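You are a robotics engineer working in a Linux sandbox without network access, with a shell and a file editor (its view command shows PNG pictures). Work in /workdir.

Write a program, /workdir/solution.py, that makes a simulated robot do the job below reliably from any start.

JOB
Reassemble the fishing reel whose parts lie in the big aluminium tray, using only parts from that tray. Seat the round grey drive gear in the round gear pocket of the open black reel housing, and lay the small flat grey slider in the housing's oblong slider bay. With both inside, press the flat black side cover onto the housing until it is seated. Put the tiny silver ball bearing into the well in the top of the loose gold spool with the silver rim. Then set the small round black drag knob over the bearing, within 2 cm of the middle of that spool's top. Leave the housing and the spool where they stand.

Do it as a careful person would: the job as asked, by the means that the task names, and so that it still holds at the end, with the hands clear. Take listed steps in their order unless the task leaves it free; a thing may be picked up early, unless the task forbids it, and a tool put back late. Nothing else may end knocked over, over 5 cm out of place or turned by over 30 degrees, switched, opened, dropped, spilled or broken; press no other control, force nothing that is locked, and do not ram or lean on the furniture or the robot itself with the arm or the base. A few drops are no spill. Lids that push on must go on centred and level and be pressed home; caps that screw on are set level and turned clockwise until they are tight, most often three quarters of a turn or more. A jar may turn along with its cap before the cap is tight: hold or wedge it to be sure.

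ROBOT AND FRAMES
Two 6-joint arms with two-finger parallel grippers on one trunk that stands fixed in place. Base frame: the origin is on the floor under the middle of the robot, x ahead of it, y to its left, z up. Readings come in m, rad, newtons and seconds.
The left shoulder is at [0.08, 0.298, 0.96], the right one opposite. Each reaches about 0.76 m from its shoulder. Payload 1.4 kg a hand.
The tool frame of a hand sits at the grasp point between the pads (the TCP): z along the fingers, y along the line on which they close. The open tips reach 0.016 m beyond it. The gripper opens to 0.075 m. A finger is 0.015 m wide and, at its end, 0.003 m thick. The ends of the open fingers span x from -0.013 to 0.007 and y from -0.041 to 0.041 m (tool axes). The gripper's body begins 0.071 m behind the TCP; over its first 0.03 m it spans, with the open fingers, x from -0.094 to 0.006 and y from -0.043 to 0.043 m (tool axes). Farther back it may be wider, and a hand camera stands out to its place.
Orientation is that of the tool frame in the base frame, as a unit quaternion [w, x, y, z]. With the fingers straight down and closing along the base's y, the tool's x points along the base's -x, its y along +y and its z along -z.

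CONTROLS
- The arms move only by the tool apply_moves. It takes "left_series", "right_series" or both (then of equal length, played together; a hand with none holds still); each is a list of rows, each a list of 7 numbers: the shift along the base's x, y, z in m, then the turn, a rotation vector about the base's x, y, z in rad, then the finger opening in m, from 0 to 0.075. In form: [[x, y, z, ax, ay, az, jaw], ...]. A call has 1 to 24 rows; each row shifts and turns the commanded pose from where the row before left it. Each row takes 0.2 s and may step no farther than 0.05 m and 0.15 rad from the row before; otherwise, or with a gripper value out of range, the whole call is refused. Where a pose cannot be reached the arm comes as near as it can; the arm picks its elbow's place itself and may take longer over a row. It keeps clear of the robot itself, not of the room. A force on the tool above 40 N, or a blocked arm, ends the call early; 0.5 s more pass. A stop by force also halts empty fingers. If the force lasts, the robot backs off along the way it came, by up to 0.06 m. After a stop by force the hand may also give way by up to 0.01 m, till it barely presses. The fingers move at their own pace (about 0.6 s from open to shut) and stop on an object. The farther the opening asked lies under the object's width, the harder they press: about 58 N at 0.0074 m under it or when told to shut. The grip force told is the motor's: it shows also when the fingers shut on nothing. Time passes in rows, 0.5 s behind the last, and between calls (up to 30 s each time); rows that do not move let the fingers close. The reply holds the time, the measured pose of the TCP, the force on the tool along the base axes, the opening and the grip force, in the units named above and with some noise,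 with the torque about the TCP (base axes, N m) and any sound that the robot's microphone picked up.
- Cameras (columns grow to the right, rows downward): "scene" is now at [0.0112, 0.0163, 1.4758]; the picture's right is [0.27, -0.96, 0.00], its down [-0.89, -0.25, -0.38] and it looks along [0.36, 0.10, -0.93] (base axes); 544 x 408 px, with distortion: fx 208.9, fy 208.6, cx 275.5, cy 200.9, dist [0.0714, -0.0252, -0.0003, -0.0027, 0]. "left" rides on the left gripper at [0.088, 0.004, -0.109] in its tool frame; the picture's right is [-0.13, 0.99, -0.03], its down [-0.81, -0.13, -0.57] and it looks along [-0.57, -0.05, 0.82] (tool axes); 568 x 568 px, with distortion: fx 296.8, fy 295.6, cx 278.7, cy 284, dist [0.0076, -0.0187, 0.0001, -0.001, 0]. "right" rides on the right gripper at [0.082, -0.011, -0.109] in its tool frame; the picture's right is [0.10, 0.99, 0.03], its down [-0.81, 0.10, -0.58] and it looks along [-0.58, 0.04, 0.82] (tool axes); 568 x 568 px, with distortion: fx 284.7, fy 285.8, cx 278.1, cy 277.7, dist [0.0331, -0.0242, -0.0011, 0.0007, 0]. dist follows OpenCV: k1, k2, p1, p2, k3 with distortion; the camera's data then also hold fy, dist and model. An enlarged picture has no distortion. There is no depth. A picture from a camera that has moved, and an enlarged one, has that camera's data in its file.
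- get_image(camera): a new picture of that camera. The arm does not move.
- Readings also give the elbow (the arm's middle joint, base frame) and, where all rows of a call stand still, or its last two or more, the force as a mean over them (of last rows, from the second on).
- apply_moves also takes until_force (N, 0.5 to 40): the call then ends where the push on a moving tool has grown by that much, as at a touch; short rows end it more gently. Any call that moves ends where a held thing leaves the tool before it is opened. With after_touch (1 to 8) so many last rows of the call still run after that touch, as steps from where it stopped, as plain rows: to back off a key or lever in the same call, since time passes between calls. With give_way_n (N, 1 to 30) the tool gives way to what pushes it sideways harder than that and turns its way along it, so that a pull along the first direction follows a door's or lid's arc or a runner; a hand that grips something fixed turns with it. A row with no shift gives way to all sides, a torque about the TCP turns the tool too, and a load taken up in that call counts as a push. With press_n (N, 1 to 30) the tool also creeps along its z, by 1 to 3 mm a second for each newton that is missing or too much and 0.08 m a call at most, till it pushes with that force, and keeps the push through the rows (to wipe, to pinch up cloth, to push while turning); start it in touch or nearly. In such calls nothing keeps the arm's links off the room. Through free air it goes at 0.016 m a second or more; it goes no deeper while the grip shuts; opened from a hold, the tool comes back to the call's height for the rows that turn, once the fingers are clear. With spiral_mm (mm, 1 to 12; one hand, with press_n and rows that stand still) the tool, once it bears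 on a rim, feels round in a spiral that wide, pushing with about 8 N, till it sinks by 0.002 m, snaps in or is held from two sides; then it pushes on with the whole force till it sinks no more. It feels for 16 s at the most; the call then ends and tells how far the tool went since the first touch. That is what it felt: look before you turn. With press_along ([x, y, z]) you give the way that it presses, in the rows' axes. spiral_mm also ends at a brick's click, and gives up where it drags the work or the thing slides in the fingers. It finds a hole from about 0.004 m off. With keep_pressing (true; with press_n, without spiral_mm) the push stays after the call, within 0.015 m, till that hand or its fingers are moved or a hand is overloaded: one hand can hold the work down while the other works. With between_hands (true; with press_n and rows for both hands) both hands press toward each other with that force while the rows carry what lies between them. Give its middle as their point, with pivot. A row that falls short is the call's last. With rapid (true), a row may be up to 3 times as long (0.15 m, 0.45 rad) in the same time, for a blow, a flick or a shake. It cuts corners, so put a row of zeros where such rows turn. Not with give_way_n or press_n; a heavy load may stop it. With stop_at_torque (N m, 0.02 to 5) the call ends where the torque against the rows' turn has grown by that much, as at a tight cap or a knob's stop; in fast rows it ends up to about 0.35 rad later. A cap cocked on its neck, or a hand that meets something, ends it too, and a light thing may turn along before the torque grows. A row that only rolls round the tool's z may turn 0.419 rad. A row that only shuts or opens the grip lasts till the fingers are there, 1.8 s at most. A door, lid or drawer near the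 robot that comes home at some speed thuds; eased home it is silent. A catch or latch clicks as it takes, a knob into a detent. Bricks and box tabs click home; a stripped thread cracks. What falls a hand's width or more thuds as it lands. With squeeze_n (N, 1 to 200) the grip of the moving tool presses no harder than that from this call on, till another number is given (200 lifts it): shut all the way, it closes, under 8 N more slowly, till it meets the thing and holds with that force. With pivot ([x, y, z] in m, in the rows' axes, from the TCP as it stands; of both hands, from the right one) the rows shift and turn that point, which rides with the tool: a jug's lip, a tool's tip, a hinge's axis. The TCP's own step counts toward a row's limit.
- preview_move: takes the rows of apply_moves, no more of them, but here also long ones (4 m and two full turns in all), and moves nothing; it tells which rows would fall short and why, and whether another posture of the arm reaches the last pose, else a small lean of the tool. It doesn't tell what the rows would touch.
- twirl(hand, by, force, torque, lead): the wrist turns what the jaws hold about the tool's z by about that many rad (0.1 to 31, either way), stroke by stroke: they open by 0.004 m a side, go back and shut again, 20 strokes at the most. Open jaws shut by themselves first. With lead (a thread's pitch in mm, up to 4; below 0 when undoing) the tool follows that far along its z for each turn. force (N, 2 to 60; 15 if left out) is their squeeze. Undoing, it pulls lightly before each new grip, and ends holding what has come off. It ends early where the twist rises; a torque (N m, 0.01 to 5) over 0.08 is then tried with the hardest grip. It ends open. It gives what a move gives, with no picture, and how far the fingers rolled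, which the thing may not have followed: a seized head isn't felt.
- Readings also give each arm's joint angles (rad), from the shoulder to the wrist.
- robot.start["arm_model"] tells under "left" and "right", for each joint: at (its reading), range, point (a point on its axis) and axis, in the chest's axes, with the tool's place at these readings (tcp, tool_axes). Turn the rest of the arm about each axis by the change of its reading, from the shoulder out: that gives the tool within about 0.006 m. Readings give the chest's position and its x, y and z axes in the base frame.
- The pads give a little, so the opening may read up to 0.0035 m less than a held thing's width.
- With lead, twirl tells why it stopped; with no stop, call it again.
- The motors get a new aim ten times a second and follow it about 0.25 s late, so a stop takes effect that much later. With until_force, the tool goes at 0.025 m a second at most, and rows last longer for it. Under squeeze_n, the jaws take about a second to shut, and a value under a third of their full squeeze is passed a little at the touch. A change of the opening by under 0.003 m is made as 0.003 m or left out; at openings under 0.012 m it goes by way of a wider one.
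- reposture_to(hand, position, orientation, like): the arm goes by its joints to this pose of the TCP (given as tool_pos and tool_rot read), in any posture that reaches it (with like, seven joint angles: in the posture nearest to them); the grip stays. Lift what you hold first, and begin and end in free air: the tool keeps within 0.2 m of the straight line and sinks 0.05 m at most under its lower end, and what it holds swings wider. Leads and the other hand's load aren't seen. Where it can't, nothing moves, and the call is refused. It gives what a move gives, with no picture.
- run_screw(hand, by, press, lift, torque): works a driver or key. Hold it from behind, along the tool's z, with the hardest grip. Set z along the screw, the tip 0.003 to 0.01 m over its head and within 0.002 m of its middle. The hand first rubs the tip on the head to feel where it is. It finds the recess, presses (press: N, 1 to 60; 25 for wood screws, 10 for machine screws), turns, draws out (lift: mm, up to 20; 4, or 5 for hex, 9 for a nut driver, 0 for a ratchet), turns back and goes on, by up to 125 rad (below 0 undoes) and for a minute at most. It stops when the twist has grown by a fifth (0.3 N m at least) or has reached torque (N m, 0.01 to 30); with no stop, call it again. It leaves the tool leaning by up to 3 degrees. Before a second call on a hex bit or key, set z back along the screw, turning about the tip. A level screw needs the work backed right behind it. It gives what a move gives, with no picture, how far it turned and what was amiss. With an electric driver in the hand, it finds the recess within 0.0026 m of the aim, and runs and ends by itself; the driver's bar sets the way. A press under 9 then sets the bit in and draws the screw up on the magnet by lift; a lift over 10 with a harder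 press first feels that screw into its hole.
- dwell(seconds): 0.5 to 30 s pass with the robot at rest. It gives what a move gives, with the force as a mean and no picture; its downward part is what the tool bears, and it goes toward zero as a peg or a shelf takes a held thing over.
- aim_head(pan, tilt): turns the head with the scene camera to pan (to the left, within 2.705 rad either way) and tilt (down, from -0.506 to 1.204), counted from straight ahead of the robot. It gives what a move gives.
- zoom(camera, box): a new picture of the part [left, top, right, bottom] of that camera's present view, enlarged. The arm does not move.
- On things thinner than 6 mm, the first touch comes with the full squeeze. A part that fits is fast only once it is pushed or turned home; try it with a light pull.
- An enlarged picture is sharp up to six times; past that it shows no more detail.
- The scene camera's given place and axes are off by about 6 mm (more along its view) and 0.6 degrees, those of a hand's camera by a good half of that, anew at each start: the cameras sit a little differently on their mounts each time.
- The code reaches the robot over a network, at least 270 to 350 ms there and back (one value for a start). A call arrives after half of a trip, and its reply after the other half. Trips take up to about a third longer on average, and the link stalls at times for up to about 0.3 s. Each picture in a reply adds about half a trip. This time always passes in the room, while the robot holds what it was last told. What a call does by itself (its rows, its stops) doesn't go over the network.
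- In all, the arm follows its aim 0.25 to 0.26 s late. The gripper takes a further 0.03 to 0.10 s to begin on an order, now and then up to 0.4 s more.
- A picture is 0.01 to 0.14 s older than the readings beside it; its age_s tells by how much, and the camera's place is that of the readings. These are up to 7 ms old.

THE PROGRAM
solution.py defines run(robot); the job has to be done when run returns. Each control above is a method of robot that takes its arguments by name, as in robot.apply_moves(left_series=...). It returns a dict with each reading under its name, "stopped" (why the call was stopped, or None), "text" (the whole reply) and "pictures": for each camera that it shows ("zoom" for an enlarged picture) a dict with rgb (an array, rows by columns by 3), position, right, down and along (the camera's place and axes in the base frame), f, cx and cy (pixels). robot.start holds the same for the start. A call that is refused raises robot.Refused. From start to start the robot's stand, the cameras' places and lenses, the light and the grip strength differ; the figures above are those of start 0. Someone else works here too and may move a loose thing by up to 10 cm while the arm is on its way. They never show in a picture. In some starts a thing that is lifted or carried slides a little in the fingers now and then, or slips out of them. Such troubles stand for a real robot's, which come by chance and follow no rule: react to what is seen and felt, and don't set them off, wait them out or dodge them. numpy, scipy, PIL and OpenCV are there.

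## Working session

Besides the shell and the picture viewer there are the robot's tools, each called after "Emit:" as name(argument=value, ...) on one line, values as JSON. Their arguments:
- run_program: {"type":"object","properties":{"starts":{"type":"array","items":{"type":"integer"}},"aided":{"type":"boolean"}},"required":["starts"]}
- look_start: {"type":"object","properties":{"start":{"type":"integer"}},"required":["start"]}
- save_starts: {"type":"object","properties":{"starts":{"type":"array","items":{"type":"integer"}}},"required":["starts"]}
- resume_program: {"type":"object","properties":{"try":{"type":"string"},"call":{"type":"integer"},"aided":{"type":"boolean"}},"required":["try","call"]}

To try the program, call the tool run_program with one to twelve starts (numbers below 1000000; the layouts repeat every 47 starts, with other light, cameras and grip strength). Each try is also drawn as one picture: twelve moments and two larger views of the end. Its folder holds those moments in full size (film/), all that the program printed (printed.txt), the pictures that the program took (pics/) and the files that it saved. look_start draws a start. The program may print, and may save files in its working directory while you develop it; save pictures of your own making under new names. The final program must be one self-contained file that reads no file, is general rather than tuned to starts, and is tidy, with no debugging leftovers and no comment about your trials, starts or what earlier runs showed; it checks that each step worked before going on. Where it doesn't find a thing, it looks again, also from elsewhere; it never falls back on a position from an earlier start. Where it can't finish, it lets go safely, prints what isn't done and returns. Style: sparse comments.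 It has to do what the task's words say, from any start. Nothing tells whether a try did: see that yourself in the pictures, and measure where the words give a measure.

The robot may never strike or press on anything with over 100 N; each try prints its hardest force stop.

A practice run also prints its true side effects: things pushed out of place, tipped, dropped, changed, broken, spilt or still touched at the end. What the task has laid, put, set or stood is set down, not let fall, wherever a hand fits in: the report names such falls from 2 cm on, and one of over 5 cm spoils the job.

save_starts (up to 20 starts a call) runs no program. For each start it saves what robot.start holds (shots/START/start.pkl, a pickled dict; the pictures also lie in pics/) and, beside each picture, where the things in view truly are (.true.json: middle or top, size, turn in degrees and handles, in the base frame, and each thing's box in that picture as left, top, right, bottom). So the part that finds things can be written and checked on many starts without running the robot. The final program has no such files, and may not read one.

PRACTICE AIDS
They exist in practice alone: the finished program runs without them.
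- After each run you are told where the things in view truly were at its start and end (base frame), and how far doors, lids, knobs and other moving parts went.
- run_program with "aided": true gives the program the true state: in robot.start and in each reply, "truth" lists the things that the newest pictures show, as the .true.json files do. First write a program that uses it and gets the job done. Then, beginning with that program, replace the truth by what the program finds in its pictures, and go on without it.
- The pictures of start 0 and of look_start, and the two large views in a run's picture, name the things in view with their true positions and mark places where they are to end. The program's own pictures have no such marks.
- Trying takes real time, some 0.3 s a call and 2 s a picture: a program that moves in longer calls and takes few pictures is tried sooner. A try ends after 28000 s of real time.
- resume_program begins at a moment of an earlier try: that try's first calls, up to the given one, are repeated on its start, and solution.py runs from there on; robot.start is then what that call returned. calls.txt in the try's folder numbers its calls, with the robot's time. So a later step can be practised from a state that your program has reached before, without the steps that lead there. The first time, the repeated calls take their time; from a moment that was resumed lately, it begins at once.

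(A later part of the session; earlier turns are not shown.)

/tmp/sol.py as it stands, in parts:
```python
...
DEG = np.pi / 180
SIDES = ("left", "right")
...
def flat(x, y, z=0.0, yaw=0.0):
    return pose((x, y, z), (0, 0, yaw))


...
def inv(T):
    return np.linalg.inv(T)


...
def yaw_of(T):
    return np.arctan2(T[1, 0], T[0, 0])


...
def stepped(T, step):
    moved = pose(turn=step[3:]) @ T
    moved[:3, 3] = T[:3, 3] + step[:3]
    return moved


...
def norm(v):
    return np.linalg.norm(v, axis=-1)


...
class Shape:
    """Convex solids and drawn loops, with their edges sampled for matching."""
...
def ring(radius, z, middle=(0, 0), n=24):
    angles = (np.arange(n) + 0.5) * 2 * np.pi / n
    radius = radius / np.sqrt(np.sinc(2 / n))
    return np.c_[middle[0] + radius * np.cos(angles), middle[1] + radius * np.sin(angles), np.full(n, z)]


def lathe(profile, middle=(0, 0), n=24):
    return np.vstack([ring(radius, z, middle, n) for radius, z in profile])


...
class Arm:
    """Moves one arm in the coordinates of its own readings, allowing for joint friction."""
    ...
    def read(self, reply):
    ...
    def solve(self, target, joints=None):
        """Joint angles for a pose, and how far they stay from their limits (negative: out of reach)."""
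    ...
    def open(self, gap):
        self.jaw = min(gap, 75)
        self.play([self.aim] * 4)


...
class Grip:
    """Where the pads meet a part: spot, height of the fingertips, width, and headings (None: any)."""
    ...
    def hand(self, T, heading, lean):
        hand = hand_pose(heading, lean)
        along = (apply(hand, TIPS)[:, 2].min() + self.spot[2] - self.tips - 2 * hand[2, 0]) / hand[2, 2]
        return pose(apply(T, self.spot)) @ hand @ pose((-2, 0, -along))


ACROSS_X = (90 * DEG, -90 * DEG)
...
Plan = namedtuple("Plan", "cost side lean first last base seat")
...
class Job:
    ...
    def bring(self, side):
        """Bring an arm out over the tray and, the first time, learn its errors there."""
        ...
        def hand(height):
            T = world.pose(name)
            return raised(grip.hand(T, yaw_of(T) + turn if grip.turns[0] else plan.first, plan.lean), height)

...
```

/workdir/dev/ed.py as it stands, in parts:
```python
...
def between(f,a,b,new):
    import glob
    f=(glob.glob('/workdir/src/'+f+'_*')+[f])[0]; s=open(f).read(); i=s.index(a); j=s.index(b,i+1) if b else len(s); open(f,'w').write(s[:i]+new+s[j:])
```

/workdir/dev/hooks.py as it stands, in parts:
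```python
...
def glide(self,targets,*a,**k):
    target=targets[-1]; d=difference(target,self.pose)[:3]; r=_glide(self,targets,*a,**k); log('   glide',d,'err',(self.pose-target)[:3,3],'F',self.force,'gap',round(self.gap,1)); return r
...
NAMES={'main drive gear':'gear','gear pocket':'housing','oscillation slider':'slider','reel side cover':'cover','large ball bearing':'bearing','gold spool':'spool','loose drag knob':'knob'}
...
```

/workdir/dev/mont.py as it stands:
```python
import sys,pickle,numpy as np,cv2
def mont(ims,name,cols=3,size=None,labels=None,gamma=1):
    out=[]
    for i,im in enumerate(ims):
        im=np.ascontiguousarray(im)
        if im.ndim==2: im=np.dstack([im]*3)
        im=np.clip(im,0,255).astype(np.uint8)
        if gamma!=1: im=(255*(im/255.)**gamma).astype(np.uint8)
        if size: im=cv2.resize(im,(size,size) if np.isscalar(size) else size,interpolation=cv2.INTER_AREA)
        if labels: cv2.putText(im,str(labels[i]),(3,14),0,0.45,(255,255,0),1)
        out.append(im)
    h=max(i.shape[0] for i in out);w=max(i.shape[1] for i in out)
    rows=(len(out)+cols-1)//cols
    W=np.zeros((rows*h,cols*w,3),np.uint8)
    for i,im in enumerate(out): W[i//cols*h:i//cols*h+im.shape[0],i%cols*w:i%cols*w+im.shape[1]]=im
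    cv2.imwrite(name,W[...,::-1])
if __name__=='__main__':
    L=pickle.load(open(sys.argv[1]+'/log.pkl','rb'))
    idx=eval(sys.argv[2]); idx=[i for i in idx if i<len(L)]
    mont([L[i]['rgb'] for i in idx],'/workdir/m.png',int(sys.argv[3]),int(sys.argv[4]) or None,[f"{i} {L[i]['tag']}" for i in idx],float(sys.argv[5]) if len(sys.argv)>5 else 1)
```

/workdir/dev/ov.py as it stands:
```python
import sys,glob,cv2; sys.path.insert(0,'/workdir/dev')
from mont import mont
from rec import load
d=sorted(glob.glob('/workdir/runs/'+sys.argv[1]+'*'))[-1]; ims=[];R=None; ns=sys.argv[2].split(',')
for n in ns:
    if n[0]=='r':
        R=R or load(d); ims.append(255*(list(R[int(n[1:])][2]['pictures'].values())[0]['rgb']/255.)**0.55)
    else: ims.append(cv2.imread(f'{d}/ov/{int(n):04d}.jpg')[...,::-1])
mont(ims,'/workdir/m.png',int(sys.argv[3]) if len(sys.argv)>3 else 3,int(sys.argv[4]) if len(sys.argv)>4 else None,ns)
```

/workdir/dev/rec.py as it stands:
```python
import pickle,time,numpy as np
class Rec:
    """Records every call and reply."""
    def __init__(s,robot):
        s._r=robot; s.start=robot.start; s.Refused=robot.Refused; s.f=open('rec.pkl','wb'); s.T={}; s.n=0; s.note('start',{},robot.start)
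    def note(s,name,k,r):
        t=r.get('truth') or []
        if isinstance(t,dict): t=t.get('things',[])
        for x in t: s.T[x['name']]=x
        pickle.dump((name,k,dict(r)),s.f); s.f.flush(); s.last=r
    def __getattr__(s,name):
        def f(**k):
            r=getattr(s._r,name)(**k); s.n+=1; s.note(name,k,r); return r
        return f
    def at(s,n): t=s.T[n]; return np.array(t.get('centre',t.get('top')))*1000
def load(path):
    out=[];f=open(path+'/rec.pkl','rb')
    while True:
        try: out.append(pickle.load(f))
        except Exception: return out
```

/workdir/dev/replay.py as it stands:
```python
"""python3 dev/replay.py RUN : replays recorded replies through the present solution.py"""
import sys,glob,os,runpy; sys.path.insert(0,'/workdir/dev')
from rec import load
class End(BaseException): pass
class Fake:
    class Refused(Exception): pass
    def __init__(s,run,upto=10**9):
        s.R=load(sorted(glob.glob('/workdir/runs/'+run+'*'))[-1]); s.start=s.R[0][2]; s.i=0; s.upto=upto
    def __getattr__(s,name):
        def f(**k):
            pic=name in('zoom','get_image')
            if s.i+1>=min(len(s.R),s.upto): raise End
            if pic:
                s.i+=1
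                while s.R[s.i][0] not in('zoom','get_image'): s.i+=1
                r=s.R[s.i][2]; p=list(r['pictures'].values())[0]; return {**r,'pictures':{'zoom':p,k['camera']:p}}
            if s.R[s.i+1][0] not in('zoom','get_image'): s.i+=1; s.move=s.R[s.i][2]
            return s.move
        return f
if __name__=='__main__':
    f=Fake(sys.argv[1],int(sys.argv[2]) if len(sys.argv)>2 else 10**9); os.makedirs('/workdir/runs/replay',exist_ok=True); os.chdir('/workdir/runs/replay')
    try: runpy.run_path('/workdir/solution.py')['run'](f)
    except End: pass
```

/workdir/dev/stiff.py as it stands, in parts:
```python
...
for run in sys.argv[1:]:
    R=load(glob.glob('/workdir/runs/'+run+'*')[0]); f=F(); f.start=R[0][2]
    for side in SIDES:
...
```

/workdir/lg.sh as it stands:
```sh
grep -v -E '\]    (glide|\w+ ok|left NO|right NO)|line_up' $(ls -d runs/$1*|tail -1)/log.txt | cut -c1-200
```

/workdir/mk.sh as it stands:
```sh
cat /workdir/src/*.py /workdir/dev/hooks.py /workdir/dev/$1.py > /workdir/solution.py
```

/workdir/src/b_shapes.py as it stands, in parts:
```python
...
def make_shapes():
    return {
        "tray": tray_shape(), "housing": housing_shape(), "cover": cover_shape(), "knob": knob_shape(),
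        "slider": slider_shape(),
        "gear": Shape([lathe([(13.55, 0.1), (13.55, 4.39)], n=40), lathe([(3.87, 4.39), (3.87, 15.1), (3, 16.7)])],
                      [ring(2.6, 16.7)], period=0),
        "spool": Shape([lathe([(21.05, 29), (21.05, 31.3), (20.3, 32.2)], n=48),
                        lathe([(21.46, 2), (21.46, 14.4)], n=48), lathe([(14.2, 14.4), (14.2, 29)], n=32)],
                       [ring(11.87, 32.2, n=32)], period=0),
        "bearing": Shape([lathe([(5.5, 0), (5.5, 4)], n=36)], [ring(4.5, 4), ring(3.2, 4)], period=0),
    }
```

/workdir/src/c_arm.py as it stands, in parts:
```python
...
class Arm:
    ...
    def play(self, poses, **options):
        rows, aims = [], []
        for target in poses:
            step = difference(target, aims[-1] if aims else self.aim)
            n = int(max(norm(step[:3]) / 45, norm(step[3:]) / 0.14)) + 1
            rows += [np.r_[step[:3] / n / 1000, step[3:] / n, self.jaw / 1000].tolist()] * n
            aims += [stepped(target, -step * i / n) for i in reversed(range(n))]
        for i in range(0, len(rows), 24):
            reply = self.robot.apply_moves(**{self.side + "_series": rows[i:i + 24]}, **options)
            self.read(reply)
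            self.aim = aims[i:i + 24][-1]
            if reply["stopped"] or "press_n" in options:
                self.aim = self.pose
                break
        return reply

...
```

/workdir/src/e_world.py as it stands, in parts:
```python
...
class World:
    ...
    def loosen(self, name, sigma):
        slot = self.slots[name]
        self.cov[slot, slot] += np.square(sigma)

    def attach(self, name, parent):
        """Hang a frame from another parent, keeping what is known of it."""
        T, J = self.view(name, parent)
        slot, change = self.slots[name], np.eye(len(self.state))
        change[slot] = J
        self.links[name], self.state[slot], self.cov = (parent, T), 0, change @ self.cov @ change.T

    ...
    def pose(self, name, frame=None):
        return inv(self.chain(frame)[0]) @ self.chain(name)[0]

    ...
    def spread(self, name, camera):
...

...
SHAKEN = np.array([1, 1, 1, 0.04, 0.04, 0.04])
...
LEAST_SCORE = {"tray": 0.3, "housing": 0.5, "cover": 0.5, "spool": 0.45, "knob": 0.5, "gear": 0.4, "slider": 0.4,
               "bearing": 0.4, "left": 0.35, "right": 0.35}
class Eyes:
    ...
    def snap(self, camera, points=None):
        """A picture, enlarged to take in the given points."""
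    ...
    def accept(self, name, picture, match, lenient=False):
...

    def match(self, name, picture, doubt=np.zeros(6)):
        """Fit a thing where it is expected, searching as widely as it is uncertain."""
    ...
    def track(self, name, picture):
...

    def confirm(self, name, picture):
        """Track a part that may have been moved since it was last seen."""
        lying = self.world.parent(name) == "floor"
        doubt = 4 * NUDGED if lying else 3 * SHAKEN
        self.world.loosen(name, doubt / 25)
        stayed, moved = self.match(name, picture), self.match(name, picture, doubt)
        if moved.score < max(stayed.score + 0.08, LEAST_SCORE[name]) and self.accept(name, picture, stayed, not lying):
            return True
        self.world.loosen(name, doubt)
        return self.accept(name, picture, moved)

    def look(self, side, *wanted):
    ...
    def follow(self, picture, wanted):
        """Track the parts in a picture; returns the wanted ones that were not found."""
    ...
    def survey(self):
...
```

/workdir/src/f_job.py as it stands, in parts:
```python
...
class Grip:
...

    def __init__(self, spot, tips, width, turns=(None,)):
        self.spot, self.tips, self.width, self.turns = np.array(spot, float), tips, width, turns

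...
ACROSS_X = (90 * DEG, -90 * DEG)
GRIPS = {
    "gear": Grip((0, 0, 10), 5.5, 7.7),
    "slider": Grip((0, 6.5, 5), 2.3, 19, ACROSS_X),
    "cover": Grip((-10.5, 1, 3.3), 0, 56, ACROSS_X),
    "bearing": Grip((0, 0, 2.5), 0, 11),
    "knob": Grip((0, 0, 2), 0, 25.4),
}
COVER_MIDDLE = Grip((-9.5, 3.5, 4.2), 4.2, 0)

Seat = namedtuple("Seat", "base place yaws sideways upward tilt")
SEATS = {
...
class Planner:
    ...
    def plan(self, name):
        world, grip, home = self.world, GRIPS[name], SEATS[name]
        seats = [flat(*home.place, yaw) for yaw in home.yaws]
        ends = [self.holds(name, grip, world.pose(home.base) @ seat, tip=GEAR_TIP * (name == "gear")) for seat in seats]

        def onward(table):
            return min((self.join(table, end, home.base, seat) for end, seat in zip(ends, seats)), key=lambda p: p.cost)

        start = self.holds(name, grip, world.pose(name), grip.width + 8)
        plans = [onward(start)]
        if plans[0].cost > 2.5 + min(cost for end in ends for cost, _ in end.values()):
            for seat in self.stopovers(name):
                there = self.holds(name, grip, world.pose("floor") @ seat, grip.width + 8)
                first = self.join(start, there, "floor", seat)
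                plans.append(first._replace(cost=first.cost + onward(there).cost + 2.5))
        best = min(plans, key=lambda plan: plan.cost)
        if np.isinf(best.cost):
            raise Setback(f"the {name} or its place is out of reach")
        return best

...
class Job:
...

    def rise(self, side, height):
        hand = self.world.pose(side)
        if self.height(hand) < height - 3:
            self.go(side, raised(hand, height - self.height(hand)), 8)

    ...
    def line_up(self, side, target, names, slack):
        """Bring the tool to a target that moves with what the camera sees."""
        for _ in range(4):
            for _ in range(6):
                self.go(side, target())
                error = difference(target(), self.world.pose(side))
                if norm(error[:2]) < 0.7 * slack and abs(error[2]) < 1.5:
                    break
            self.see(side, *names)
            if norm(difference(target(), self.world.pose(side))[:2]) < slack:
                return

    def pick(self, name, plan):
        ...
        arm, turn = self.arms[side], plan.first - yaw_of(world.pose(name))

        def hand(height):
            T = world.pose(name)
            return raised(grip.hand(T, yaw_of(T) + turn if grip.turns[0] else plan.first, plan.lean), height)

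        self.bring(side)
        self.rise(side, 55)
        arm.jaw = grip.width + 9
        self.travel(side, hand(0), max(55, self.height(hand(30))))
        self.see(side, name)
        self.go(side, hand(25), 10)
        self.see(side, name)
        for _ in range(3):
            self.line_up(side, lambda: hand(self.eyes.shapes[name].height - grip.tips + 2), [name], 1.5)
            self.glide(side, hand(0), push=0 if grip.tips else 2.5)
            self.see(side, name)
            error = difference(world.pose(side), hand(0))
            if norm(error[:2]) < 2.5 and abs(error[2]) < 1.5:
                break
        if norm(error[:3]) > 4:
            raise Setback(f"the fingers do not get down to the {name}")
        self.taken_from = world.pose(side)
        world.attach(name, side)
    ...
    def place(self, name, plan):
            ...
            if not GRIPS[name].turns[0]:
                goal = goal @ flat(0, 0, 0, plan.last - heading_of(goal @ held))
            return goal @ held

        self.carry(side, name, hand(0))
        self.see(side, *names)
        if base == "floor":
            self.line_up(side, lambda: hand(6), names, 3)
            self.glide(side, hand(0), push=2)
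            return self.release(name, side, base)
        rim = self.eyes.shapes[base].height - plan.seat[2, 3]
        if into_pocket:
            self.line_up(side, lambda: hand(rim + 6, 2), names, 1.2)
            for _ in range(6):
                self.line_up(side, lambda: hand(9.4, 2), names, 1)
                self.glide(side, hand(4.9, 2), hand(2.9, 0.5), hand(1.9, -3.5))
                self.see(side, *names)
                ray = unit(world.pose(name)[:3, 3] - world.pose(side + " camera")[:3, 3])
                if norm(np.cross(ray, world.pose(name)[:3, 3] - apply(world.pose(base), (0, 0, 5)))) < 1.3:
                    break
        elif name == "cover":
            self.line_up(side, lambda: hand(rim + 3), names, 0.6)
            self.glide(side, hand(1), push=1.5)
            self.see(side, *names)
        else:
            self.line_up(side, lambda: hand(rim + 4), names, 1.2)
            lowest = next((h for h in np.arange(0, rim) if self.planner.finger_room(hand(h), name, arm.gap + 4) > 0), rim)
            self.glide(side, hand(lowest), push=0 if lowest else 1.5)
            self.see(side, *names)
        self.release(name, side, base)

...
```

```bash
cd /workdir && python3 dev/ov.py 023 34,r67,75,84,r84,r96 3 520; sed -n '/^\[82\]/,/^\[89\]/p' runs/023_start4/log.txt | grep glide
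```

```text
[83]    glide [ 1.3 -0.4 -4.2] err [ 2.5 -0.3  2.6] F [-0.9 -0.2  1.5] gap 28.0
[85]    glide [-2.   1.3  5. ] err [-0.2 -0.5 -2.5] F [ 3.2 -2.2 -1. ] gap 28.0
[86]    glide [-0.7 -0.7  2.5] err [-0.6  0.4 -0.8] F [ 0.6  0.2 -1. ] gap 28.0
[88]    glide [ 0.9 -0.7 -6.4] err [ 0.6 -1.2  3.3] F [ 0.1 -0.7  1.4] gap 28.0
```

View /workdir/m.png

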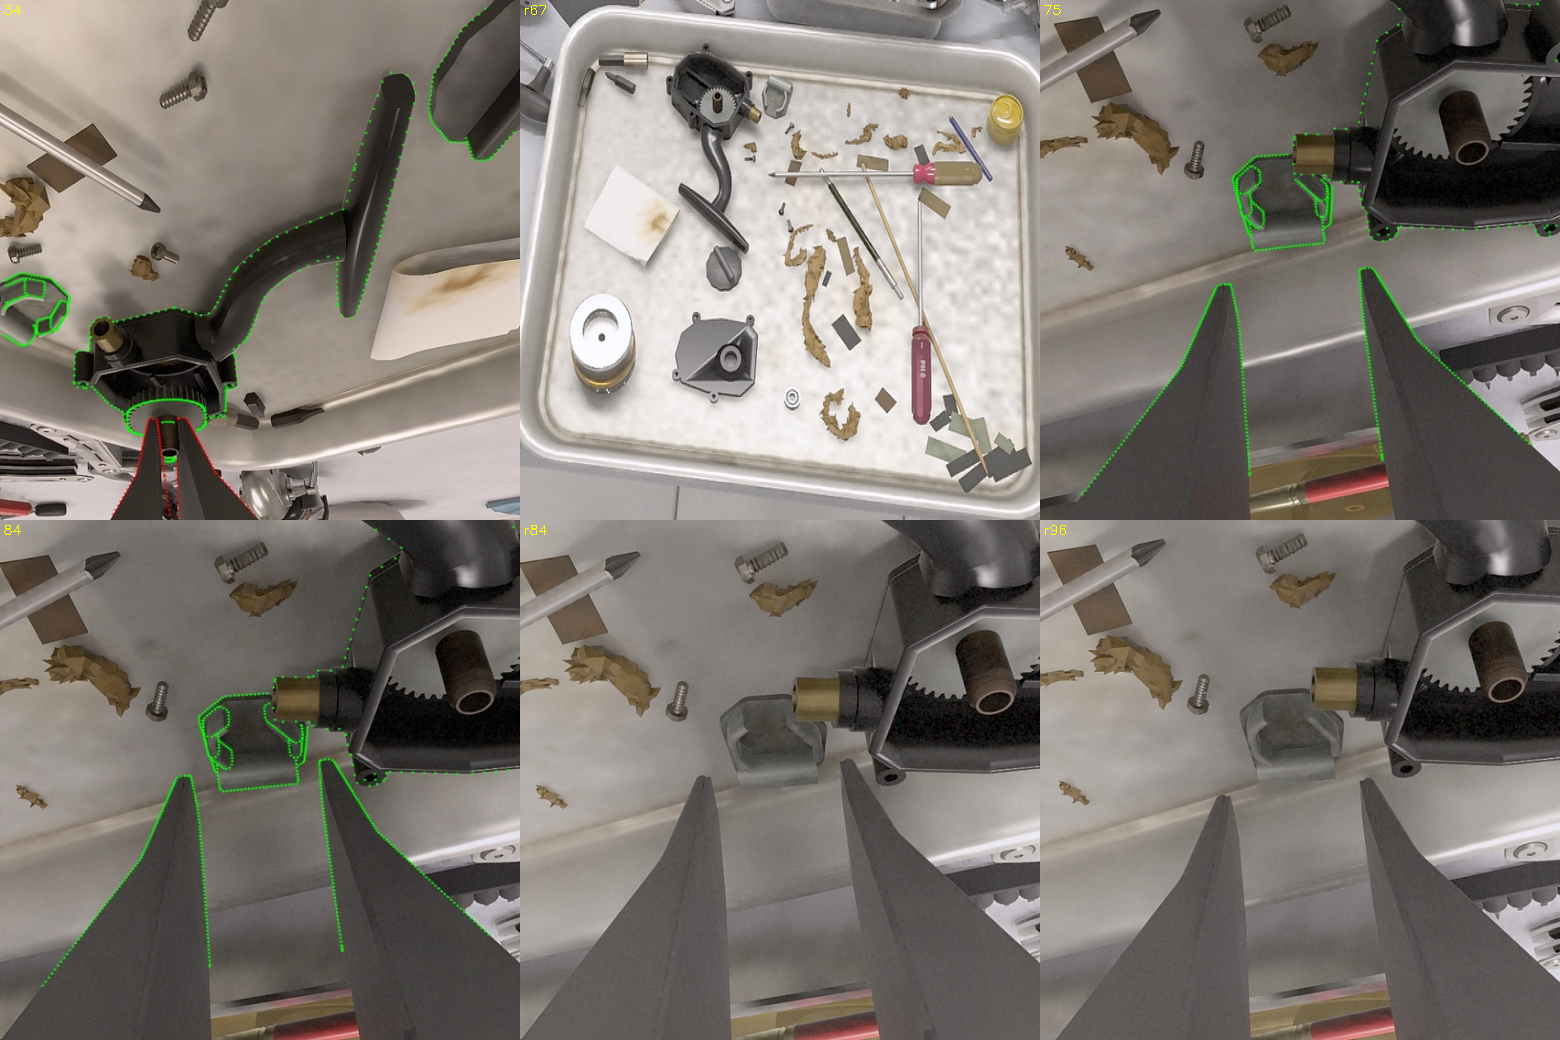

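```bash
cd /workdir && cat > dev/fric.py <<'EOF'
import sys; sys.path.insert(0,'/workdir')
from dev.core import *
class F: pass
rows=[]
for run in sys.argv[1:]:
    R=load(glob.glob('/workdir/runs/'+run+'*')[0]); f=F(); f.start=R[0][2]
    for side in SIDES:
        a=Arm(f,side); aim=a.pose; X=[];Y=[]
        for name,k,r in R[1:]:
            if 'press_n' in k: break
            if name=='apply_moves' and side+'_series' in k:
                for row in k[side+'_series']: aim=stepped(aim,np.r_[np.array(row[:3])*1000,row[3:6]])
                q0=a.joints; a.read(r); q=a.solve(aim,a.joints)[0]
                X.append(a.joints-q0); Y.append(q-a.joints)
        X,Y=np.array(X)*1000,np.array(Y)*1000
        if len(X)<12: continue
        ims=[]
        for j in range(5):
            im=np.full((240,300,3),255,np.uint8); im[120]=im[:,150]=180; im[:,0]=0; im[0]=0
            for v in (-20,-10,10,20): im[120-4*v]=225
            for v in (-100,-10,-1,1,10,100): im[:,int(150+22*np.arcsinh(v))]=225
            for x,y in zip(X[:,j],Y[:,j]): cv2.circle(im,(int(150+22*np.arcsinh(x)),int(120-4*y)),2,(200,0,0),-1)
            cv2.putText(im,f'{run} {side} J{j+1}',(4,14),0,0.45,(0,0,0)); ims.append(im)
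        rows.append(np.hstack(ims))
cv2.imwrite('/workdir/m.png',np.vstack(rows))
EOF
python3 dev/fric.py 019 020 023
```

```text
(no output)
```

View /workdir/m.png

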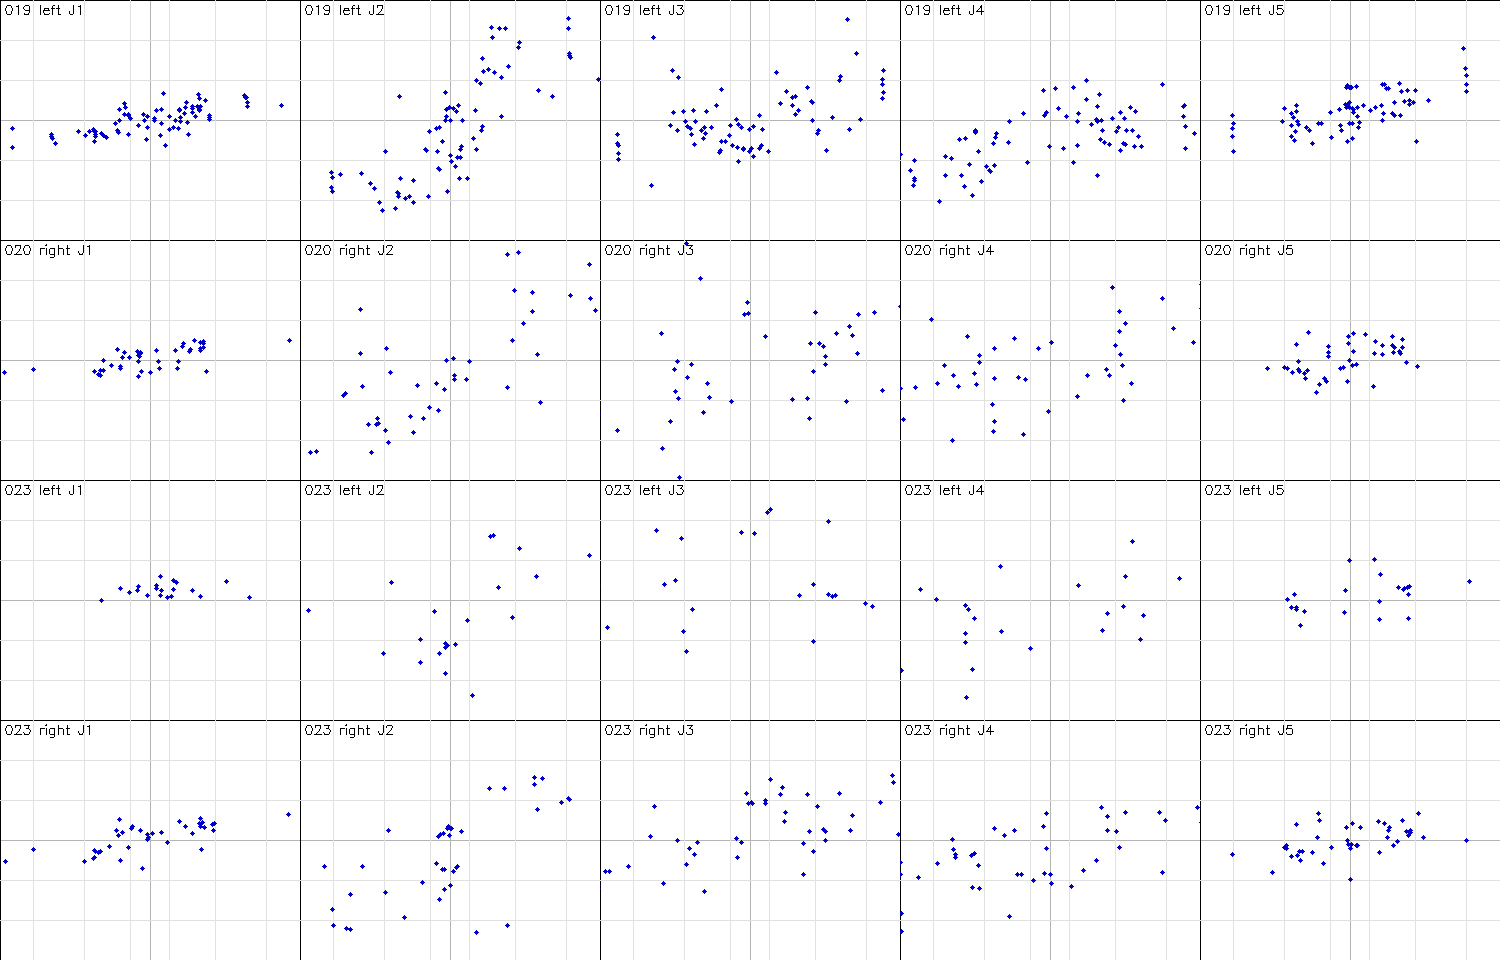

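```bash
cd /workdir && cat > dev/lay.py <<'EOF'
import sys,json; sys.path.insert(0,'/workdir')
from dev.core import *
def things(s):
    T={}
    for f in glob.glob(f'/workdir/shots/{s}/pics/*.true.json'):
        for t in json.load(open(f))['things']:
            if t['name'] in NAMES: T[NAMES[t['name']]]=flat(*np.array(t.get('centre',t.get('top')))[:2]*1000,0,t['yaw']*DEG)
    return T
if __name__=='__main__':
    for s in range(47):
        T=things(s); f=lambda a,b:(lambda M:f'{M[0,3]:.0f},{M[1,3]:.0f},{yaw_of(M)/DEG:.0f}')(inv(T[b])@T[a]) if a in T and b in T else '-'
        print(s,'sl',f('slider','housing'),'g',f('gear','housing'),'c',f('cover','housing'),'t',f('housing','tray'),end=' | ' if s%2==0 else '\n')
EOF
python3 dev/lay.py
```

```text
0 sl 38,30,14 g 136,86,175 c - t - | 1 sl 36,31,14 g 134,87,57 c 83,-130,26 t -
2 sl 60,47,17 g 136,86,54 c - t - | 3 sl 37,32,-124 g 135,87,37 c - t -
4 sl 36,32,9 g 134,89,41 c 84,-129,26 t - | 5 sl 36,31,23 g 134,88,178 c 85,-129,26 t -
6 sl 37,30,53 g 135,87,92 c 84,-130,26 t -67,89,-26 | 7 sl 37,31,60 g 135,87,-140 c - t -
8 sl 47,46,-107 g 135,87,-79 c 84,-130,26 t - | 9 sl 37,30,63 g 135,86,-89 c - t -
10 sl 37,31,14 g 134,88,79 c - t - | 11 sl 39,39,25 g 135,87,32 c 84,-129,26 t -
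12 sl 37,33,-123 g 135,87,-79 c - t - | 13 sl 37,32,14 g 135,88,48 c 84,-129,26 t -68,88,-26
14 sl 36,31,14 g 134,88,138 c - t - | 15 sl 44,39,-131 g 134,86,8 c 83,-130,26 t -
16 sl 44,42,25 g 135,88,26 c 84,-129,26 t - | 17 sl 36,31,14 g 134,87,27 c - t -
18 sl 37,32,-114 g 134,88,146 c 85,-129,26 t - | 19 sl 37,32,14 g 135,88,90 c - t -
20 sl 46,44,36 g 135,87,63 c - t - | 21 sl 56,48,-140 g 136,87,-136 c 82,-130,26 t -
22 sl 47,44,-121 g 135,87,-32 c 84,-130,26 t - | 23 sl 37,32,-130 g 135,87,-5 c - t -
24 sl 38,32,-130 g 136,87,148 c 84,-130,26 t - | 25 sl 38,39,-133 g 135,86,-89 c 82,-130,26 t -
26 sl 36,38,-128 g 135,86,104 c - t - | 27 sl 46,43,19 g 135,87,81 c 84,-130,26 t -
28 sl 37,31,14 g 136,86,-136 c 82,-131,26 t -66,89,-26 | 29 sl 38,32,-122 g 135,87,32 c 83,-130,26 t -
30 sl 36,31,14 g 134,88,-130 c 85,-129,26 t - | 31 sl 36,31,14 g 135,87,29 c - t -
32 sl 37,31,28 g 135,87,-82 c 83,-130,26 t - | 33 sl 37,31,14 g 135,86,-178 c - t -
34 sl 36,31,14 g 135,87,5 c - t - | 35 sl 44,39,44 g 135,87,-175 c - t -
36 sl 37,31,15 g 135,88,79 c - t - | 37 sl 38,31,14 g 136,86,-79 c 83,-131,26 t -
38 sl 36,31,14 g 134,88,148 c - t - | 39 sl 45,40,8 g 135,86,83 c - t -
40 sl 31,34,28 g 135,86,137 c 82,-130,26 t - | 41 sl 37,31,60 g 134,88,68 c 83,-130,26 t -67,88,-26
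42 sl 42,42,29 g 135,87,58 c 84,-130,26 t - | 43 sl 36,32,20 g 135,87,-2 c 83,-130,26 t -
44 sl 36,31,51 g 135,88,-96 c 83,-129,26 t - | 45 sl 36,32,14 g 133,88,24 c - t -
46 sl 37,31,14 g 136,86,-122 c 83,-130,26 t - | 
```

```bash
cd /workdir && cat > /tmp/e1.py <<'EOF'
import sys; sys.path.insert(0,'/workdir')
from dev.ed import *
sub('e','''        if moved.score < max(stayed.score + 0.08, LEAST_SCORE[name]) and self.accept(name, picture, stayed, not lying):''','''        sure = np.trace(self.world.spread(name, picture.frame)[:3, :3]) < 3 ** 2
        if moved.score < max(stayed.score + 0.12, LEAST_SCORE[name]) and self.accept(name, picture, stayed, sure):''')
sub('b','[ring(2.6, 16.7)]','[ring(2.6, 16.7), ring(12.6, 4.39, n=40)]')
EOF
python3 /tmp/e1.py
cat > dev/heldtest.py <<'EOF'
import sys; sys.path.insert(0,'/workdir')
from dev.core import *
from replay import Fake
f=Fake(sys.argv[1]); j=Job(f); j.survey(); w=j.world; e=j.eyes
plan=Plan(0,sys.argv[2],24*DEG,0,0,'housing',None); side=plan.side
j.bring(side); n0,n1=int(sys.argv[3]),int(sys.argv[4])
def nxt():
    while f.R[f.i+1][0]!='zoom': f.i+=1; j.arms[side].read(f.R[f.i][2])
def gear(r): return Shape([lathe([(13.55, 0.1), (13.55, 4.39)], n=40), lathe([(3.87, 4.39), (3.87, 15.1), (3, 16.7)])],[ring(2.6, 16.7)]+([ring(r,4.39,n=40)] if r else []), period=0)
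G={r:gear(r) for r in (0,12.0,12.6,13.2)}
while f.i<n1:
    nxt(); e.shapes['gear']=G[0]
    if f.i+1==n0: w.attach('gear',side); w.loosen('gear',[1.5,1.5,.7,.03,.03,.1])
    if f.i+1<=n0+2: e.look(side,'gear'); continue
    p=e.snap(side,np.zeros((2,3))); e.track(side,p); e.follow(p,['housing']); out=''
    for r,g in G.items():
        e.shapes['gear']=g; a,b=e.match('gear',p),e.match('gear',p,3*SHAKEN); d=lambda m:norm((m.pose-w.pose('gear'))[:3,3])
        out+=f' | {r}: {a.score:.2f} {d(a):.1f}  {b.score:.2f} {d(b):.1f}'
    print(f.i,out)
EOF
python3 dev/heldtest.py 023 right 22 60 & python3 dev/heldtest.py 018 left 22 37 > /tmp/o2; wait; cat /tmp/o2
```

```text
27  | 0: 0.52 0.6  0.53 0.8 | 12.0: 0.57 0.9  0.58 1.0 | 12.6: 0.56 0.6  0.57 0.7 | 13.2: 0.58 1.0  0.58 1.3
34  | 0: 0.45 0.5  0.53 5.8 | 12.0: 0.52 0.8  0.52 1.1 | 12.6: 0.52 0.4  0.53 0.6 | 13.2: 0.55 0.9  0.55 1.5
38  | 0: 0.55 0.3  0.50 0.9 | 12.0: 0.54 0.4  0.58 0.5 | 12.6: 0.55 0.2  0.55 0.3 | 13.2: 0.57 0.7  0.55 0.2
41  | 0: 0.46 0.5  0.56 3.0 | 12.0: 0.53 0.9  0.53 1.1 | 12.6: 0.54 0.5  0.53 0.8 | 13.2: 0.55 0.9  0.55 1.3
48  | 0: 0.55 0.2  0.55 0.7 | 12.0: 0.57 0.5  0.58 0.5 | 12.6: 0.57 0.3  0.56 0.3 | 13.2: 0.59 0.7  0.57 0.6
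51  | 0: 0.84 0.2  0.85 0.6 | 12.0: 0.85 0.1  0.89 0.4 | 12.6: 0.86 0.1  0.89 0.6 | 13.2: 0.87 0.1  0.90 0.9
58  | 0: 0.83 0.1  0.85 0.3 | 12.0: 0.84 0.7  0.82 0.8 | 12.6: 0.87 0.1  0.84 0.6 | 13.2: 0.86 1.0  0.85 1.3
60  | 0: 0.65 0.0  0.68 0.1 | 12.0: 0.70 0.1  0.71 0.2 | 12.6: 0.71 0.1  0.74 0.2 | 13.2: 0.76 0.1  0.77 0.2
26  | 0: 0.00 0.0  0.00 0.0 | 12.0: 0.00 0.0  0.00 0.0 | 12.6: 0.00 0.0  0.00 0.0 | 13.2: 0.00 0.0  0.00 0.0
30  | 0: 0.00 0.0  0.00 0.0 | 12.0: 0.00 0.0  0.00 0.0 | 12.6: 0.00 0.0  0.00 0.0 | 13.2: 0.00 0.0  0.00 0.0
33  | 0: 0.00 0.0  0.00 0.0 | 12.0: 0.00 0.0  0.00 0.0 | 12.6: 0.00 0.0  0.00 0.0 | 13.2: 0.00 0.0  0.00 0.0
35  | 0: 0.00 0.0  0.00 0.0 | 12.0: 0.00 0.0  0.00 0.0 | 12.6: 0.00 0.0  0.00 0.0 | 13.2: 0.00 0.0  0.00 0.0
37  | 0: 0.00 0.0  0.00 0.0 | 12.0: 0.00 0.0  0.00 0.0 | 12.6: 0.00 0.0  0.00 0.0 | 13.2: 0.00 0.0  0.00 0.0
```

```bash
cd /workdir && cat > /tmp/e1.py <<'EOF'
import sys; sys.path.insert(0,'/workdir')
from dev.ed import *
sub('f','''    def rise(self''','''    def lower(self, side, T, touch=False):
        """Go down to a pose, leaning on it more while the joints stop short."""
        for push in (0.0, 0.4, 0.9):
            self.glide(side, T, push=push + 0.8 * touch)
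            if self.world.pose(side)[2, 3] < T[2, 3] + 1:
                return

    def rise(self''')
sub('f','self.glide(side, hand(0), push=0 if grip.tips else 2.5)','self.lower(side, hand(0), touch=grip.tips == 0)')
sub('f','self.glide(side, hand(0), push=2)','self.lower(side, hand(0), touch=True)')
sub('f','self.glide(side, hand(1), push=1.5)','self.lower(side, hand(1.5), touch=True)')
sub('f','self.glide(side, hand(lowest), push=0 if lowest else 1.5)','self.lower(side, hand(lowest), touch=lowest == 0)')
sub('f','grip.width + 9','grip.opening')
sub('f','grip.width + 8','grip.opening')
sub('f','tips, width, turns=(None,)):\n        self.spot, self.tips, self.width, self.turns = np.array(spot, float), tips, width, turns','tips, width, opening, turns=(None,)):\n        self.spot, self.tips, self.turns = np.array(spot, float), tips, turns\n        self.width, self.opening = width, opening')
between('f','GRIPS = {','Seat = ','''GRIPS = {
    "gear": Grip((0, 0, 10), 5.5, 7.7, 16),
    "slider": Grip((0, 6.5, 5), 2, 19, 26, ACROSS_X),
    "cover": Grip((-10.5, 1, 3.3), 0, 56, 65, ACROSS_X),
    "bearing": Grip((0, 0, 2.5), 0, 11, 20),
    "knob": Grip((0, 0, 2), 0, 25.4, 33),
}
COVER_MIDDLE = Grip((-9.5, 3.5, 4.2), 4.2, 0, 0)

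''')
sub('f','abs(error[2]) < 1.5:\n                break\n        if norm','error[2] < 1.8:\n                break\n        if norm')
EOF
python3 /tmp/e1.py; sh mk.sh t_all
```

```text
(no output)
```

Emit:
run_program(starts=[4], aided=true)

```text
start 4: the program crashed; ended at 262 s after 128 calls; force stops 0; side effects: none; picture: runs/024_start4/film.png
truly, at the start (base frame, m): main drive gear middle [0.497, -0.148, 0.766], turned -81.0 degrees; gear pocket top [0.493, 0.013, 0.76], turned -122.0 degrees; oscillation slider middle [0.501, -0.035, 0.761], turned -113.0 degrees; slider bay top [0.504, 0.028, 0.765], turned -122.0 degrees; open reel housing middle [0.47, 0.01, 0.766], turned -122.0 degrees; large ball bearing middle [0.316, -0.042, 0.759], turned -112.0 degrees; gold spool well top [0.341, 0.086, 0.78], turned -96.0 degrees; loose drag knob middle [0.391, 0.004, 0.762], turned 123.0 degrees; gold spool middle [0.341, 0.086, 0.773], turned -96.0 degrees; folded used tissue middle [0.422, 0.072, 0.76], its own corners [[0.419, 0.105, 0.758], [0.416, 0.105, 0.758], [0.416, 0.105, 0.758], [0.419, 0.105, 0.759]], 29% lying open; yellow lined reel crank middle [0.509, 0.155, 0.768], turned to 0.0 degrees (shut 0.0, open 360.0); reel side cover middle [0.339, 0.01, 0.762], turned -96.0 degrees; medium flat screwdriver bit middle [0.505, 0.109, 0.761], turned 133.0 degrees; large cross screwdriver bit middle [0.51, 0.084, 0.761], turned 179.0 degrees; bit extension middle [0.524, 0.082, 0.762], turned -93.0 degrees; green handled pliers handle middle [0.31, -0.393, 0.76], turned to 0.0 degrees (shut 0.0, open 32.0)
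truly, at the end (base frame, m): main drive gear middle [0.494, 0.012, 0.768], turned -53.0 degrees; gear pocket top [0.494, 0.012, 0.76], turned -116.0 degrees; oscillation slider middle [0.506, 0.029, 0.769], turned -107.0 degrees; slider bay top [0.503, 0.028, 0.765], turned -116.0 degrees; open reel housing middle [0.471, 0.007, 0.766], turned -116.0 degrees; large ball bearing middle [0.317, -0.042, 0.759], turned -112.0 degrees; gold spool well top [0.341, 0.086, 0.78], turned -96.0 degrees; loose drag knob middle [0.391, 0.004, 0.762], turned 123.0 degrees; gold spool middle [0.341, 0.086, 0.773], turned -96.0 degrees; reel side cover middle [0.501, 0.021, 0.778], turned -117.0 degrees; greasy tissue shred middle [0.468, -0.016, 0.759], turned -118.0 degrees; cover screw middle [0.46, -0.015, 0.759], turned -94.0 degrees; large cross screwdriver bit middle [0.51, 0.084, 0.761], turned -26.0 degrees; bit extension middle [0.524, 0.082, 0.762], turned -94.0 degrees; cover screw middle [0.48, -0.044, 0.759], turned -46.0 degrees; greasy tissue shred middle [0.469, -0.049, 0.76], turned -165.0 degrees
truly, parts that move: yellow lined reel crank turns from 0 (shut) to 360 (open) degrees: 0 at the start, 0 to 0 on the way, 0 at the end; green handled pliers handle turns from 0 (shut) to 32 (open) degrees: 0 at the start, 0 to 0 on the way, 0 at the end; small blue pliers handle turns from 0 (shut) to 32 (open) degrees: 0 at the start, 0 to 0 on the way, 0 at the end; blue banded reel crank turns from 0 (shut) to 360 (open) degrees: 0 at the start, 0 to 0 on the way, 0 at the end; multitool handle turns from 42 (shut) to 0 (open) degrees: 0 at the start, 0 to 0 on the way, 0 at the end
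Traceback (most recent call last):
  File "solution.py", line 1286, in run
    plan=j.planner.plan(name); j.pick(name,plan); j.place(name,plan)
                                                  ~~~~~~~^^^^^^^^^^^
  File "solution.py", line 1245, in g
    log(n,*[x for x in a if isinstance(x,(str,int,float))],f't={time.time()-T0:.0f}'); r=f(self,*a,**k)
                                                                                         ~^^^^^^^^^^^^^
  File "solution.py", line 1188, in place
    self.release(name, side, base)
    ~~~~~~~~~~~~^^^^^^^^^^^^^^^^^^
  File "solution.py", line 1245, in g
    log(n,*[x for x in a if isinstance(x,(str,int,float))],f't={time.time()-T0:.0f}'); r=f(self,*a,**k)
                                                                                         ~^^^^^^^^^^^^^
  File "solution.py", line 1198, in release
    self.see(side, base, name)
    ~~~~~~~~^^^^^^^^^^^^^^^^^^
  File "solution.py", line 1276, in see
    try: _see(self,side,*names)
         ~~~~^^^^^^^^^^^^^^^^^^
  File "solution.py", line 1090, in see
    raise Setback(f"the {missing[0]} is not where it was expected")
<run_path>.Setback: the cover is not where it was expected
```

```bash
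cd /workdir && sh lg.sh 024 | tail -n +13
```

```text
[25] place gear t=69
[28] S gear at [-0.8  3.2 26.8] mid [ 0.5  2.5 35.1] yaw 154.3 tilt 10.1 | true mid [ 0.6  2.8 34.6] yaw 73 tilt 11 base [493.   13.  757.4] -122.0
[30] S gear at [-2.7  0.7 23.6] mid [-1.3  0.1 31.9] yaw 154.3 tilt 10.1 | true mid [-1.4  0.3 31.6] yaw 73 tilt 11 base [493.   13.  757.4] -122.0
[33] S gear at [-1.6  0.3 10.9] mid [-0.3 -0.3 19.2] yaw 154.4 tilt 9.9 | true mid [ 0.   0.  18.6] yaw 73 tilt 11 base [493.   13.  757.4] -122.0
[35] S gear at [-0.2  0.3  5.3] mid [ 1.2 -0.3 13.5] yaw 154.1 tilt 10.8 | true mid [ 1.4 -0.3 13.6] yaw 73 tilt 11 base [493.   13.  757.4] -122.0
[35] release gear right housing t=100
[38] S gear at [-0.4  0.1  2.9] mid [-0.4  0.  11.3] yaw 154.1 tilt 0.3 | true mid [ 0.   0.  10.6] yaw 73 tilt 0 base [493.   13.  757.4] -122.0
[38] survey t=115
[42] R True gear at [ 0.1 -0.1  3.2] mid [ 0.1 -0.1 11.6] yaw 153.9 tilt 0.3 | true mid [ 0.   0.  10.6] yaw 73 tilt 0 base [493.   13.  757.4] -122.0
[42] plan slider t=123
[42]   plan 2.5 left housing [-18.5   1.5] [ 24.  -23.  -31.2]
[42] pick slider t=124
[42] bring left t=124
[48] S spot in tool [27.4 -1.7 60.6] tips 54.8 gap 26.0
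[50] S spot in tool [ 9.6 -2.4 35.9] tips 25.1 gap 26.0
[53] S spot in tool [ 4.3  0.4 20.1] tips 8.5 gap 26.0
[56] S spot in tool [-0.9 -0.5 14.7] tips 1.4 gap 26.0
[61] S spot in tool [ 5.1  0.4 21.4] tips 10.0 gap 26.0
[64] S spot in tool [ 0.3 -0.5 13.3] tips 0.6 gap 26.0
[66] S spot in tool [ 0.5 -0.4 13.2] tips 0.6 gap 20.2
[68] S spot in tool [ 0.6 -0.4 13.4] tips 0.8 gap 20.2
[68] place slider t=207
[71] S slider at [-18.3   5.9  29.4] mid [-18.6   6.2  33.6] yaw -0.1 tilt 0.6 | true mid [-19.    5.8  33.6] yaw 1 tilt 1 base [493.   13.  757.4] -122.0
[73] S slider at [-18.5   2.5  20.9] mid [-18.8   2.9  25.1] yaw 0.4 tilt 0.4 | true mid [-19.1   2.2  25.6] yaw 1 tilt 1 base [493.   13.  757.4] -122.0
[75] S slider at [-19.    0.6  11.6] mid [-19.3   1.   15.8] yaw 0.3 tilt 0.2 | true mid [-19.4   0.8  15.6] yaw 1 tilt 2 base [493.   13.  757.4] -122.0
[75] release slider left housing t=223
[78]    housing MOVED sc 0.89 sh 0.96 chi 1 d [-1.3  1.4  0.8  0.2  0.1  2.1]
[78] S slider at [-20.1   1.4   7.8] mid [-20.5   1.7  11.9] yaw 8.3 tilt 1.6 | true mid [-20.7   1.9  11.6] yaw 10 tilt 0 base [494.   13.  757.4] -120.0
[78] survey t=232
[82] R True slider at [-20.2   1.6   7.8] mid [-20.5   1.8  11.9] yaw 8.5 tilt 1.8 | true mid [-20.7   1.9  11.6] yaw 10 tilt 0 base [494.   13.  757.4] -120.0
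[82] plan cover t=240
[82]   plan 1.1 left housing [0. 0.] [ 16.   -5.3 -29.2]
[82] pick cover t=241
[82] bring left t=241
[86] S spot in tool [17.4 -3.3 65.9] tips 54.8 gap 65.0
[88] S spot in tool [ 9.8  0.8 36.8] tips 24.8 gap 65.0
[94] S spot in tool [ 3.8 -0.7 22.9] tips 9.7 gap 65.0
[96] S spot in tool [ 1.4 -0.8 14. ] tips 0.4 gap 65.0
[98] S spot in tool [ 1.5  0.  14. ] tips 0.5 gap 55.0
[100] S spot in tool [ 1.5  0.  13.9] tips 0.5 gap 55.0
[100] place cover t=312
[102] S cover at [ 2.6  3.7 31.4] mid [-8.2  6.5 37. ] yaw 0.1 tilt 0.7 | true mid [-8.5  6.7 35.6] yaw 0 tilt 1 base [494.   13.  757.4] -120.0
[109]    cover MOVED sc 0.65 sh 0.92 chi 0 d [ 0.2 -0.8 -0.6  2.8  0.8  0.8]
[109] S cover at [-0.2 -1.4 17.3] mid [-10.9   1.1  23.1] yaw 0.5 tilt 2.8 | true mid [-11.8   2.6  21.6] yaw -1 tilt 0 base [494.   13.  757.4] -119.0
[112] S cover at [-0.2  1.4 19.9] mid [-11.    4.5  25.2] yaw -0.5 tilt 1.8 | true mid [-11.8   4.9  23.6] yaw -1 tilt 3 base [494.   13.  757.4] -119.0
[116]    housing MOVED sc 0.91 sh 0.71 chi 0 d [-0.1  0.1  0.3 -0.3  0.1  2.9]
[116] S cover at [ 0.5  0.1 19.6] mid [-10.1   3.5  25.1] yaw -3.1 tilt 0.3 | true mid [-10.3   2.8  23.6] yaw -3 tilt 1 base [495.   13.  757.4] -116.0
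[123] S cover at [-0.1 -0.5 16.7] mid [-10.9   2.4  22.2] yaw -0.3 tilt 0.3 | true mid [-11.2   2.3  20.6] yaw -1 tilt 1 base [494.   13.  757.4] -116.0
[125] S cover at [ 0.2 -0.1 16.6] mid [-10.6   2.7  22.1] yaw 0.1 tilt 0.3 | true mid [-11.2   2.3  20.6] yaw 0 tilt 0 base [494.   13.  757.4] -116.0
[125] release cover left housing t=516
[128]    cover NO sc 0.45 sh 1.00 chi -1 d [-0.3  0.4  1.7  0.1 -0.1 -0.9]
[128]    cover NO sc 0.45 sh 1.00 chi -1 d [-0.3  0.4  1.7  0.1 -0.1 -0.9]
[128] S cover at [ 0.2 -0.1 14.6] mid [-10.6   2.7  20.1] yaw 0.1 tilt 0.0 | true mid [-11.2   2.3  20.6] yaw -1 tilt 0 base [494.   12.  757.4] -116.0
```

```bash
cd /workdir && python3 dev/ov.py 024 r78,102,109,125,128,r128 3 560; sed -n '/^\[102\]/,/^\[128\]/p' runs/024_start4/log.txt | grep -E 'glide|cover ok|housing ok' | cut -c1-120
```

```text
[102]    housing ok sc 0.90 sh 0.79 chi 0 d [ 0.1 -0.4  0.3 -0.3  0.  -0.1]
[102]    cover ok sc 0.54 sh 0.91 chi 0 d [ 0.1  0.3 -0.2 -0.2 -0.1 -0. ]
[103]    glide [ -1.6   4.1 -11.3] err [ 0.9 -0.4  0.2] F [ 0.3 -1.3  1.5] gap 55.0
[104]    glide [-1.7 -1.  -0.2] err [ 0.9 -1.2  2.4] F [-5.4  2.8 -1.6] gap 55.0
[105]    glide [-1.4  0.3 -2.4] err [ 0.7 -0.3 -0.7] F [ 5.  -2.8 -0.6] gap 55.0
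[106]    glide [-0.6  0.5  0.8] err [-0.4  0.5 -2.1] F [ 4.1 -2.3 -0.1] gap 55.0
[107]    glide [ 0.4 -0.5  2.1] err [ 0.4  0.2 -1.6] F [ 4.6 -3.2 -0.1] gap 55.0
[108]    glide [-0.3 -0.1  1.6] err [-0.5  0.3 -1.7] F [ 3.4 -1.5 -1.2] gap 55.0
[109]    housing ok sc 0.93 sh 0.69 chi 1 d [-0.4 -0.3  0.4 -0.2 -0.1  0.4]
[110]    glide [3.2 0.9 2.6] err [ 0.4  1.4 -1.1] F [-6.6  3.4  0. ] gap 55.0
[111]    glide [-1.7 -3.6  1.1] err [ 0.2  0.4 -1.2] F [-5.7  2.5  1.1] gap 55.0
[112]    housing ok sc 0.90 sh 0.71 chi 1 d [ 0.  -0.4 -0.1 -0.2 -0.   0.2]
[112]    cover ok sc 0.47 sh 0.91 chi 32 d [-0.1  1.2  0.2 -2.8 -0.7 -0.6]
[113]    glide [-1.8  0.6  0.4] err [-0.6  0.3 -1.8] F [ 4.2 -2.2 -0.6] gap 55.0
[114]    glide [ 0.9 -0.2  1.9] err [ 0.5  0.1 -0.3] F [-6.2  3.6  0.7] gap 55.0
[115]    glide [-0.9 -0.7  0.3] err [ 0.2 -0.1  0. ] F [ 0.5  0.2 -0.3] gap 55.0
[116]    cover ok sc 0.41 sh 0.91 chi 5 d [-0.   0.6  0.1 -0.6 -0.4 -0.2]
[117]    glide [-0.3  1.2  0.6] err [-0.6  0.7 -0.7] F [ 2.7 -2.  -1.1] gap 55.0
[118]    glide [ 0.6 -0.6  0.6] err [ 0.6  0.5 -1.1] F [ 5.4 -4.  -0.9] gap 55.0
[119]    glide [0.6 1.3 1.1] err [ 1.4 -0.9  3.3] F [ 0.4 -0.2 -0.9] gap 55.0
[120]    glide [-1.9  0.1 -3.3] err [ 0.6 -0.3  1. ] F [ 3.6 -4.  -0.3] gap 55.0
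[121]    glide [-0.4  0.5 -1. ] err [-0.6  0.1 -1.4] F [ 4.5 -2.3  0.4] gap 55.0
[122]    glide [0.7 0.2 1.4] err [-0.9  0.3 -3.3] F [-1.1  1.3 -0.5] gap 55.0
[123]    housing ok sc 0.94 sh 0.67 chi 1 d [-0.4 -0.4  0.1 -0.1 -0.   0.2]
[123]    cover ok sc 0.52 sh 0.91 chi 1 d [-0.   0.3 -0.  -0.3 -0.3 -0.2]
[124]    glide [-0.5 -1.6 -0.6] err [-0.7 -0.2  0.6] F [ 6.3 -3.8  0.7] gap 55.0
[125]    housing ok sc 0.94 sh 0.68 chi 0 d [ 0.2 -0.   0.2 -0.   0.1 -0.1]
[125]    cover ok sc 0.50 sh 0.91 chi 1 d [-0.   0.3 -0.1 -0.2 -0.2 -0.1]
[127]    glide [-0.1  0.  25. ] err [-1.7  1.  -3.8] F [-1.3  0.7 -1.7] gap 60.0
```

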